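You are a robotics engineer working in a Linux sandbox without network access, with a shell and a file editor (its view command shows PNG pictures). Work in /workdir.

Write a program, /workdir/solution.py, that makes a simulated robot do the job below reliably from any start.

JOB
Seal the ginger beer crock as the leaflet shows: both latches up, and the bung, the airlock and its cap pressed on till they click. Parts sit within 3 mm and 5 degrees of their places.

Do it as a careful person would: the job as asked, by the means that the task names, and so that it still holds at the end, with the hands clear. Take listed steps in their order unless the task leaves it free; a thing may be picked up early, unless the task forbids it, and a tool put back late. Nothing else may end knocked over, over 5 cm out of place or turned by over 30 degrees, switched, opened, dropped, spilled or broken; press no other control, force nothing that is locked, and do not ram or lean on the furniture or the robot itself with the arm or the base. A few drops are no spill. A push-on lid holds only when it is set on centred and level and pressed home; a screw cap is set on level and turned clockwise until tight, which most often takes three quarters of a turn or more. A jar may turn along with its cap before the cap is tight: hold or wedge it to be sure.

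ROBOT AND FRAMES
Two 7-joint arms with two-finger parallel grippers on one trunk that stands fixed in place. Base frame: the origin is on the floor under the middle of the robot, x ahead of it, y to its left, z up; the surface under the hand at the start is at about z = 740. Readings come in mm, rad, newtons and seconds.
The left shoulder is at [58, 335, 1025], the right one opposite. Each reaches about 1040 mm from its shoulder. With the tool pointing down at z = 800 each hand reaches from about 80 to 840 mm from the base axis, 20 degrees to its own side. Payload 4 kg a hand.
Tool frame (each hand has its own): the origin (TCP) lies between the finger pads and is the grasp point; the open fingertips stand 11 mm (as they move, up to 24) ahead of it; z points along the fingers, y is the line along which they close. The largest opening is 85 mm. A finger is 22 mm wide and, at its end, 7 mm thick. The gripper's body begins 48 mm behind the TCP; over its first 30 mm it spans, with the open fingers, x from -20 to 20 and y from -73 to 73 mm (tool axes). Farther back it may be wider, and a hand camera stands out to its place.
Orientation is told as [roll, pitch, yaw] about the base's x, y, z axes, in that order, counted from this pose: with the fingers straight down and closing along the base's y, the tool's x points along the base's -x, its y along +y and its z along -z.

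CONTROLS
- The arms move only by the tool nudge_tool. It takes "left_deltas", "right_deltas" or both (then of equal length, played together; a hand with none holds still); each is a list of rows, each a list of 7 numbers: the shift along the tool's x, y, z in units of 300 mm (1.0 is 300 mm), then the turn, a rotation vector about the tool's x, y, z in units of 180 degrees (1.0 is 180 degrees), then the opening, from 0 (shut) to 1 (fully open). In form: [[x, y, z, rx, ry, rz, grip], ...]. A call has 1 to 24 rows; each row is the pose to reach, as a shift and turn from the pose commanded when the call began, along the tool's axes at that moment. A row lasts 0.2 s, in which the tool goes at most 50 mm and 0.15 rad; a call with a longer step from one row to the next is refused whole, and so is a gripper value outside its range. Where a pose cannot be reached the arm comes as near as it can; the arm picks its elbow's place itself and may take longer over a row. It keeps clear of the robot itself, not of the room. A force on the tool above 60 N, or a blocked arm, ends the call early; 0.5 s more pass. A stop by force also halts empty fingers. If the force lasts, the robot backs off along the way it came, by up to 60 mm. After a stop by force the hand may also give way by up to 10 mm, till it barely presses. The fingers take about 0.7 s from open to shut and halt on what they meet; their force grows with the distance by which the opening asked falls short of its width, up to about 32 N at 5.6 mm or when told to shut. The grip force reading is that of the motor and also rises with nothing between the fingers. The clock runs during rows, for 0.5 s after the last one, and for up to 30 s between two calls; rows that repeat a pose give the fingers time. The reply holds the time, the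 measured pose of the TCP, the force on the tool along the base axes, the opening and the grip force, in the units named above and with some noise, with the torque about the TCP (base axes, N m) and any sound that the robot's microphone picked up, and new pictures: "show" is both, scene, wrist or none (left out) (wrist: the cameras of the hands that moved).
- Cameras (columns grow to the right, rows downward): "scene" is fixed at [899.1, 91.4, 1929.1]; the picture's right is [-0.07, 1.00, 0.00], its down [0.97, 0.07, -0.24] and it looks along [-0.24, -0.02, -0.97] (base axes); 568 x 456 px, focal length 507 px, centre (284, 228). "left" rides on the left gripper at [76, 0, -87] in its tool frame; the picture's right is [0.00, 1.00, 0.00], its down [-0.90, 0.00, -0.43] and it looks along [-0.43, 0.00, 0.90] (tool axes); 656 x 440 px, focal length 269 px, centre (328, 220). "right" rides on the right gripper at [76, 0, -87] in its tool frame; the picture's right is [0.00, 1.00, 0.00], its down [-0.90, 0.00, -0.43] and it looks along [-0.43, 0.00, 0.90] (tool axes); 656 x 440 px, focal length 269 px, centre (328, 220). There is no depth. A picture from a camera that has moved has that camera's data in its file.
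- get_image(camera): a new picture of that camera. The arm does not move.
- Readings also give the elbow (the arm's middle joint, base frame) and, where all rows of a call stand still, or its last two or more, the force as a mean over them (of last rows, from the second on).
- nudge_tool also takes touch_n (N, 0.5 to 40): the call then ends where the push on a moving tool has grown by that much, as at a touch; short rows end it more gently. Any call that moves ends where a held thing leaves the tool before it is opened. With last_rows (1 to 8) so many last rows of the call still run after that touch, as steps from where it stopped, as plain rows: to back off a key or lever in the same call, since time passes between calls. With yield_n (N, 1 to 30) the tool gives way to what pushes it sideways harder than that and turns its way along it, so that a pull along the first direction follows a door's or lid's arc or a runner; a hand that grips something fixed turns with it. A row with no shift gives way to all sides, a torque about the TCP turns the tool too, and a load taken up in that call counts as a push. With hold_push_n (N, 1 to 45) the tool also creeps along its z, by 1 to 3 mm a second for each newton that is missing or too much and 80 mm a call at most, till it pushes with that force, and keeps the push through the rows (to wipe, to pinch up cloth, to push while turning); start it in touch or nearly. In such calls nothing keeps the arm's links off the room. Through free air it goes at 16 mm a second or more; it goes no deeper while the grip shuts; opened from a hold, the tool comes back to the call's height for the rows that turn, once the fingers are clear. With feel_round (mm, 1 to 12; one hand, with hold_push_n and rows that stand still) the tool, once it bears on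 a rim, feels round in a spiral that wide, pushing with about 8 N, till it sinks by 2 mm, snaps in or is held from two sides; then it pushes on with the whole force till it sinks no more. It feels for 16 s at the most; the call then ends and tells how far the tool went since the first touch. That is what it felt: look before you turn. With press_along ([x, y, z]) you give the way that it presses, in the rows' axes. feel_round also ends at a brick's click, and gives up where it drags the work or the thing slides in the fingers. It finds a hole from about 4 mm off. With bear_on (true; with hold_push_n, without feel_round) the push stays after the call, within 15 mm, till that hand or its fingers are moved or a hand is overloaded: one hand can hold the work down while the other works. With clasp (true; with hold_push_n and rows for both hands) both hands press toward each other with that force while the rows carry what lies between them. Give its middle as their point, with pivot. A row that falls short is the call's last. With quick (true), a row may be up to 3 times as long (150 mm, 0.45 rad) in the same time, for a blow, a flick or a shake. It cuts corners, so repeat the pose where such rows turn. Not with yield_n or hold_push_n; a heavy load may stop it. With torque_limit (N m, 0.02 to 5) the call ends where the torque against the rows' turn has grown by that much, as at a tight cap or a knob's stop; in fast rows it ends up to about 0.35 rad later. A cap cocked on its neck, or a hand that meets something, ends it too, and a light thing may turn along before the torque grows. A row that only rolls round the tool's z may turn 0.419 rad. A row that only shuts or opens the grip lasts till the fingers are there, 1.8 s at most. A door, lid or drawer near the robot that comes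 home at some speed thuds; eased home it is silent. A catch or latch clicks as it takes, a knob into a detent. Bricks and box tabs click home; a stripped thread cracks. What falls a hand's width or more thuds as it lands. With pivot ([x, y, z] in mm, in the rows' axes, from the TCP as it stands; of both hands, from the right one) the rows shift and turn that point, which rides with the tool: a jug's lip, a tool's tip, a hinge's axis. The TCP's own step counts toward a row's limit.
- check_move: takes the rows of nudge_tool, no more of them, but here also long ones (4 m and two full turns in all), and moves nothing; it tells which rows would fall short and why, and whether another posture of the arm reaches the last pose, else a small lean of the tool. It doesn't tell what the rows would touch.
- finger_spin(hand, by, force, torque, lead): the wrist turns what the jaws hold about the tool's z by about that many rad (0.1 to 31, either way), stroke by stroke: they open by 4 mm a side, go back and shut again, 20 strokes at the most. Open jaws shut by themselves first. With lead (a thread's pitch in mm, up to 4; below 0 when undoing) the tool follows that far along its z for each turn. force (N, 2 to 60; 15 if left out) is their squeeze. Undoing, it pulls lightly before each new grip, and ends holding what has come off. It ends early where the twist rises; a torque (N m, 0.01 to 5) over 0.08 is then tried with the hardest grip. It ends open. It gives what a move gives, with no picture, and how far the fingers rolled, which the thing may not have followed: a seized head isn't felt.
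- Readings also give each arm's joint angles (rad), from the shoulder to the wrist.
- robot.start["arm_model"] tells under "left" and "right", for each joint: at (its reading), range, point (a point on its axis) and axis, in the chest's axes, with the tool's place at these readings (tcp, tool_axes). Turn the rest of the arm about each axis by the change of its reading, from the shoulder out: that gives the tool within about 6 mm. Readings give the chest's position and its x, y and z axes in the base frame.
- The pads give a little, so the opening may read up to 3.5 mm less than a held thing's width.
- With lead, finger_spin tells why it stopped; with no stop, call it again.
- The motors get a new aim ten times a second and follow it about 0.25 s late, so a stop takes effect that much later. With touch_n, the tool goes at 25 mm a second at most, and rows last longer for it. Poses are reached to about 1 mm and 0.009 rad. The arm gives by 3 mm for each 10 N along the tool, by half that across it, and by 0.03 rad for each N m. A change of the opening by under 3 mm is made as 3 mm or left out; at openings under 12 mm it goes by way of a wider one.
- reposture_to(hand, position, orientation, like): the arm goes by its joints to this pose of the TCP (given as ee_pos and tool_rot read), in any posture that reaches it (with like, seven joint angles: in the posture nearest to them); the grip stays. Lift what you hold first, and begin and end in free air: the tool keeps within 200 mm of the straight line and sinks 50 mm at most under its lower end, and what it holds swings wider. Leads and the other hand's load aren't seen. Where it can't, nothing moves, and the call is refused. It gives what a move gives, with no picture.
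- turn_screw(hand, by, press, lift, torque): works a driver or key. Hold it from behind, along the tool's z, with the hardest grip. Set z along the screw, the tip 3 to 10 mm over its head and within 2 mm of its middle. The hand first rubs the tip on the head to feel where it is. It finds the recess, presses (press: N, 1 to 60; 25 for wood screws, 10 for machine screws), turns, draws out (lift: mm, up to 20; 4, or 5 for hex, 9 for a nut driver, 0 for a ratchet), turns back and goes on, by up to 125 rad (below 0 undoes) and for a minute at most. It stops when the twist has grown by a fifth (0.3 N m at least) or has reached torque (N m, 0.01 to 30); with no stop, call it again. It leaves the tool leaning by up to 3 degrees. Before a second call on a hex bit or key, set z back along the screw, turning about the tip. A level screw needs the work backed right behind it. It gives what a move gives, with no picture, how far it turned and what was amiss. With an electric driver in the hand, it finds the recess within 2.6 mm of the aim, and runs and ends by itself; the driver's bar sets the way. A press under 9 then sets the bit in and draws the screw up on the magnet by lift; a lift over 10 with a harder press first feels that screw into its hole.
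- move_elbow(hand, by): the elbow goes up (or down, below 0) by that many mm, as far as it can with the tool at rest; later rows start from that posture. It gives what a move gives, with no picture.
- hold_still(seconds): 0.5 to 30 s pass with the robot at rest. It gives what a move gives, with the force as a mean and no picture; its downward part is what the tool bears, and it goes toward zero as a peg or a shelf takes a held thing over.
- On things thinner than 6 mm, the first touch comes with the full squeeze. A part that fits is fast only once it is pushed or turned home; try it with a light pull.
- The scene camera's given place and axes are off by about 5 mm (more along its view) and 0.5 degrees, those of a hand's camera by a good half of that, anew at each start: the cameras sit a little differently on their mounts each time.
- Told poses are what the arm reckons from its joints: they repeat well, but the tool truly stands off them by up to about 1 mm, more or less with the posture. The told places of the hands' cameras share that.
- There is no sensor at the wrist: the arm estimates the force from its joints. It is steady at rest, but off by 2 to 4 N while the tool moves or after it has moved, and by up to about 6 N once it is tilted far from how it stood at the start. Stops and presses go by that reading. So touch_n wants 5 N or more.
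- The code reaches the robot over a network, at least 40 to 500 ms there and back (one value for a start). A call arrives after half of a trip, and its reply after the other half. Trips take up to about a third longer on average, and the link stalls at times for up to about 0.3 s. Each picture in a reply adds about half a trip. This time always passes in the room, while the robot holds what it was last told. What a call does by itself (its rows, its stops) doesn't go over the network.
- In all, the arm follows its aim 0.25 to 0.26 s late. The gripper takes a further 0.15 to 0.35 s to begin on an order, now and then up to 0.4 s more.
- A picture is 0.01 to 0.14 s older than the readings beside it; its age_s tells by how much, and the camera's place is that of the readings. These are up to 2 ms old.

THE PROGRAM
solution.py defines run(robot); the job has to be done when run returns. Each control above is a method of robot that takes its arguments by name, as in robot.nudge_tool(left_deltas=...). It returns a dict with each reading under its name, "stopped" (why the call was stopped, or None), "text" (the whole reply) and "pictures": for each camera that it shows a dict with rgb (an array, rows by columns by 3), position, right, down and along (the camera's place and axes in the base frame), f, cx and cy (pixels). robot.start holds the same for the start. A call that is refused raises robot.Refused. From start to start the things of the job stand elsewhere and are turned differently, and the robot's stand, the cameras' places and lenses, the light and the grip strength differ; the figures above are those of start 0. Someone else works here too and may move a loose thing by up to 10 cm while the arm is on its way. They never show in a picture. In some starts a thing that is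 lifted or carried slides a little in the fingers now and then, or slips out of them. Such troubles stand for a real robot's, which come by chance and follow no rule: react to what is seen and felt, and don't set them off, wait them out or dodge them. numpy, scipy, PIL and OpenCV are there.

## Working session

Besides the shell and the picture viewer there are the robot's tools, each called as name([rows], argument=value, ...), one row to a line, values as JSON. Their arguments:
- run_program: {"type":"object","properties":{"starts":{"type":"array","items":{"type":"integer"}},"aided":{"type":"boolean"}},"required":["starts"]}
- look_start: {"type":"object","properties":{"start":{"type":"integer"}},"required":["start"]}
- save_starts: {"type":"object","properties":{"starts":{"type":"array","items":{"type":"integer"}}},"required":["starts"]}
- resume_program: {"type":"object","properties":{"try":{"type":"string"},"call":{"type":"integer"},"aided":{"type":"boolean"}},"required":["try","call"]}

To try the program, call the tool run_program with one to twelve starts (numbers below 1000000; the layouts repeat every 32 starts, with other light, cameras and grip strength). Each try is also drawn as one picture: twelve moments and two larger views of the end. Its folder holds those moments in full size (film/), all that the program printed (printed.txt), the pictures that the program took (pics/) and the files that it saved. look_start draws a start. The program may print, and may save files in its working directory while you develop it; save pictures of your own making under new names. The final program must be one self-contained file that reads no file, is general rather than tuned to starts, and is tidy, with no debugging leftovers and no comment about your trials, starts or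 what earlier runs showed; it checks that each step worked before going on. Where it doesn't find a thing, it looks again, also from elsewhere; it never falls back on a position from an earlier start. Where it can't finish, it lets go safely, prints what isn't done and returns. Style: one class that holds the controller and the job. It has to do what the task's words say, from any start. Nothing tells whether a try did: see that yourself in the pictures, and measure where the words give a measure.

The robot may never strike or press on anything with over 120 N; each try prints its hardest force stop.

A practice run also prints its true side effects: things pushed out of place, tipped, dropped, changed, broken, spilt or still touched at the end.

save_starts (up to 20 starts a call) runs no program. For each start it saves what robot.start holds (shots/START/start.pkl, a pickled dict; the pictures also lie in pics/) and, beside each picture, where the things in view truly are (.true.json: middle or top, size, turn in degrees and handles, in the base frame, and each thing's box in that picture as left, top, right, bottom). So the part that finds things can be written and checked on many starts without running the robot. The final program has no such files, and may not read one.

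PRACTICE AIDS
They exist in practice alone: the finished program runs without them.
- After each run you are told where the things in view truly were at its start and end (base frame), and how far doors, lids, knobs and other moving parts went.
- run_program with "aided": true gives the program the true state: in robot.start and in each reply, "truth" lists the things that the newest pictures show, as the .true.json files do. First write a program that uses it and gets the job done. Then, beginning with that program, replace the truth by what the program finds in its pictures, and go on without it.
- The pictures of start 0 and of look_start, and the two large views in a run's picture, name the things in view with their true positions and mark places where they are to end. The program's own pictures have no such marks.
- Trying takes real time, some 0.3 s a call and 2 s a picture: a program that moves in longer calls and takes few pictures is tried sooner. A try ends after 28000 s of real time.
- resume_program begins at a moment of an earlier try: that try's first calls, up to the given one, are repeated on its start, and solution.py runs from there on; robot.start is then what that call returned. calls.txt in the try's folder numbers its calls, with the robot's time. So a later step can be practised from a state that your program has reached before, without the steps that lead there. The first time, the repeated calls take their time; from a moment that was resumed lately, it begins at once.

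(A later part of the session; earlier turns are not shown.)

View /workdir/m2.png

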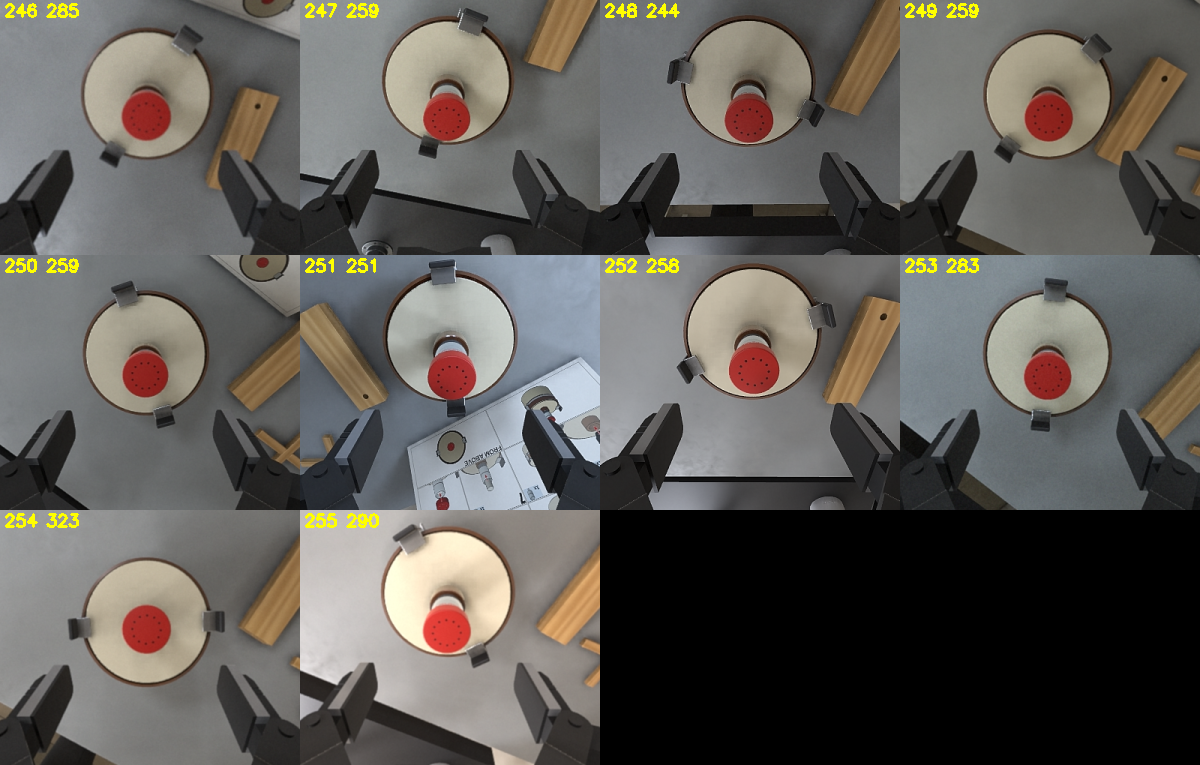

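View /workdir/m1.png

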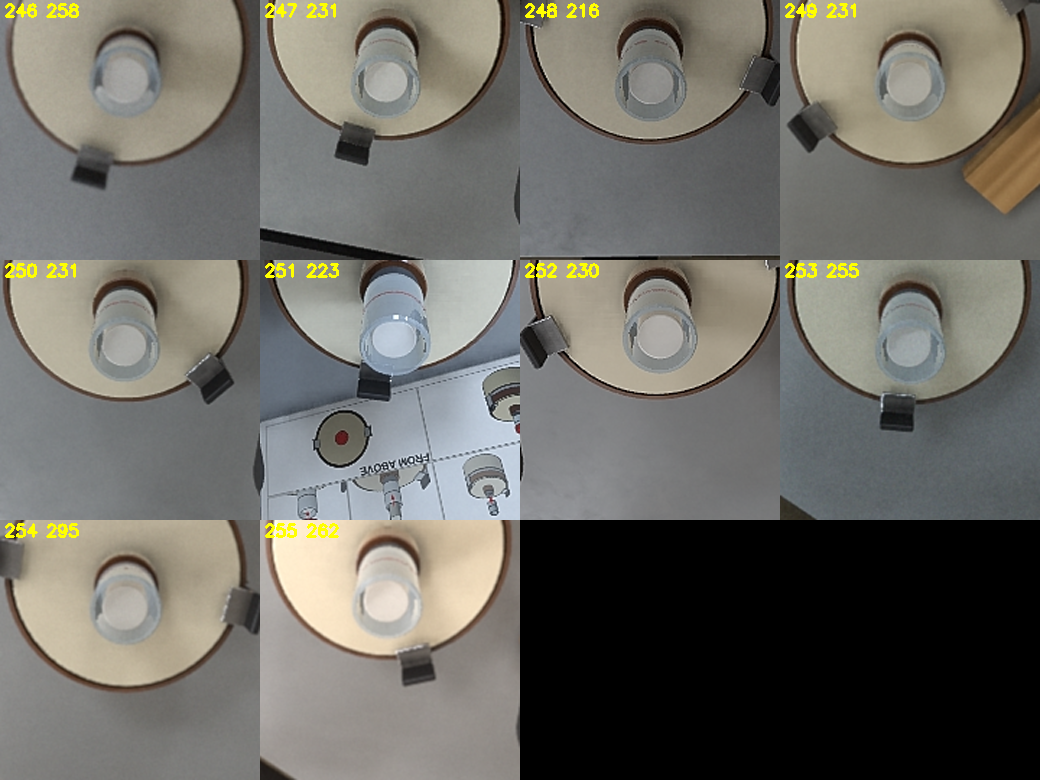

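View /workdir/m.png

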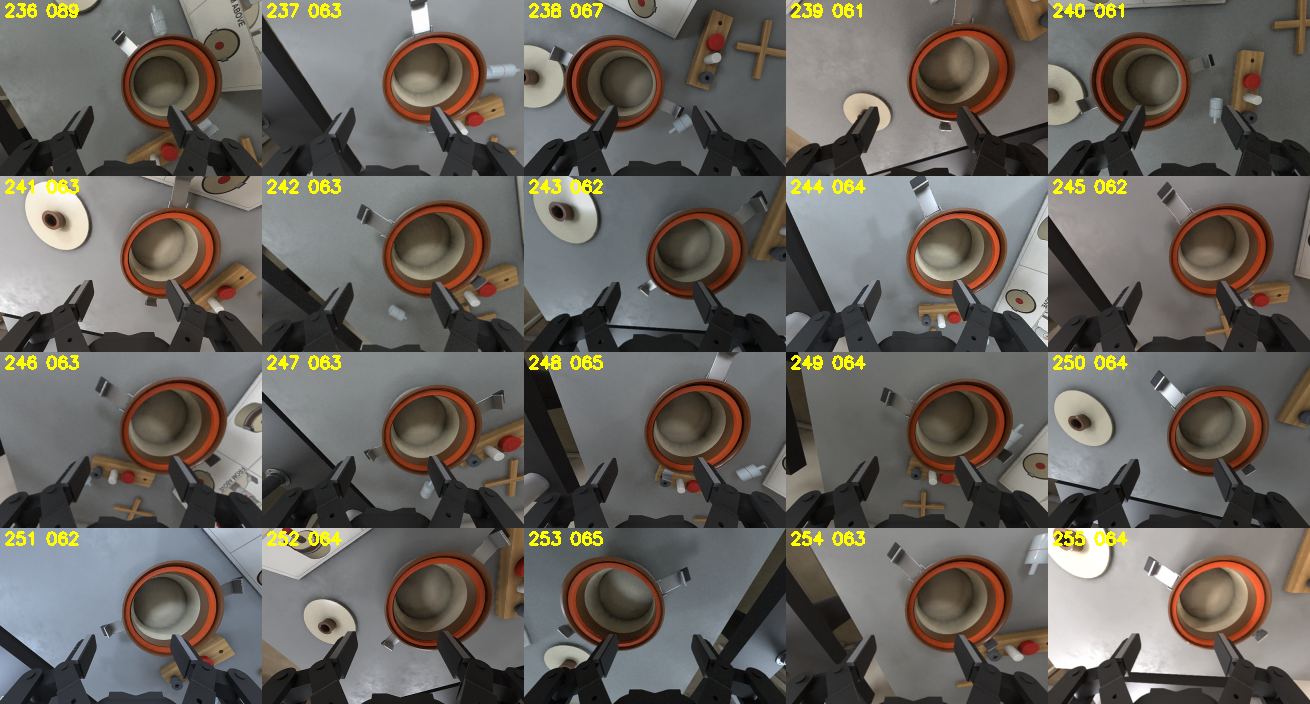

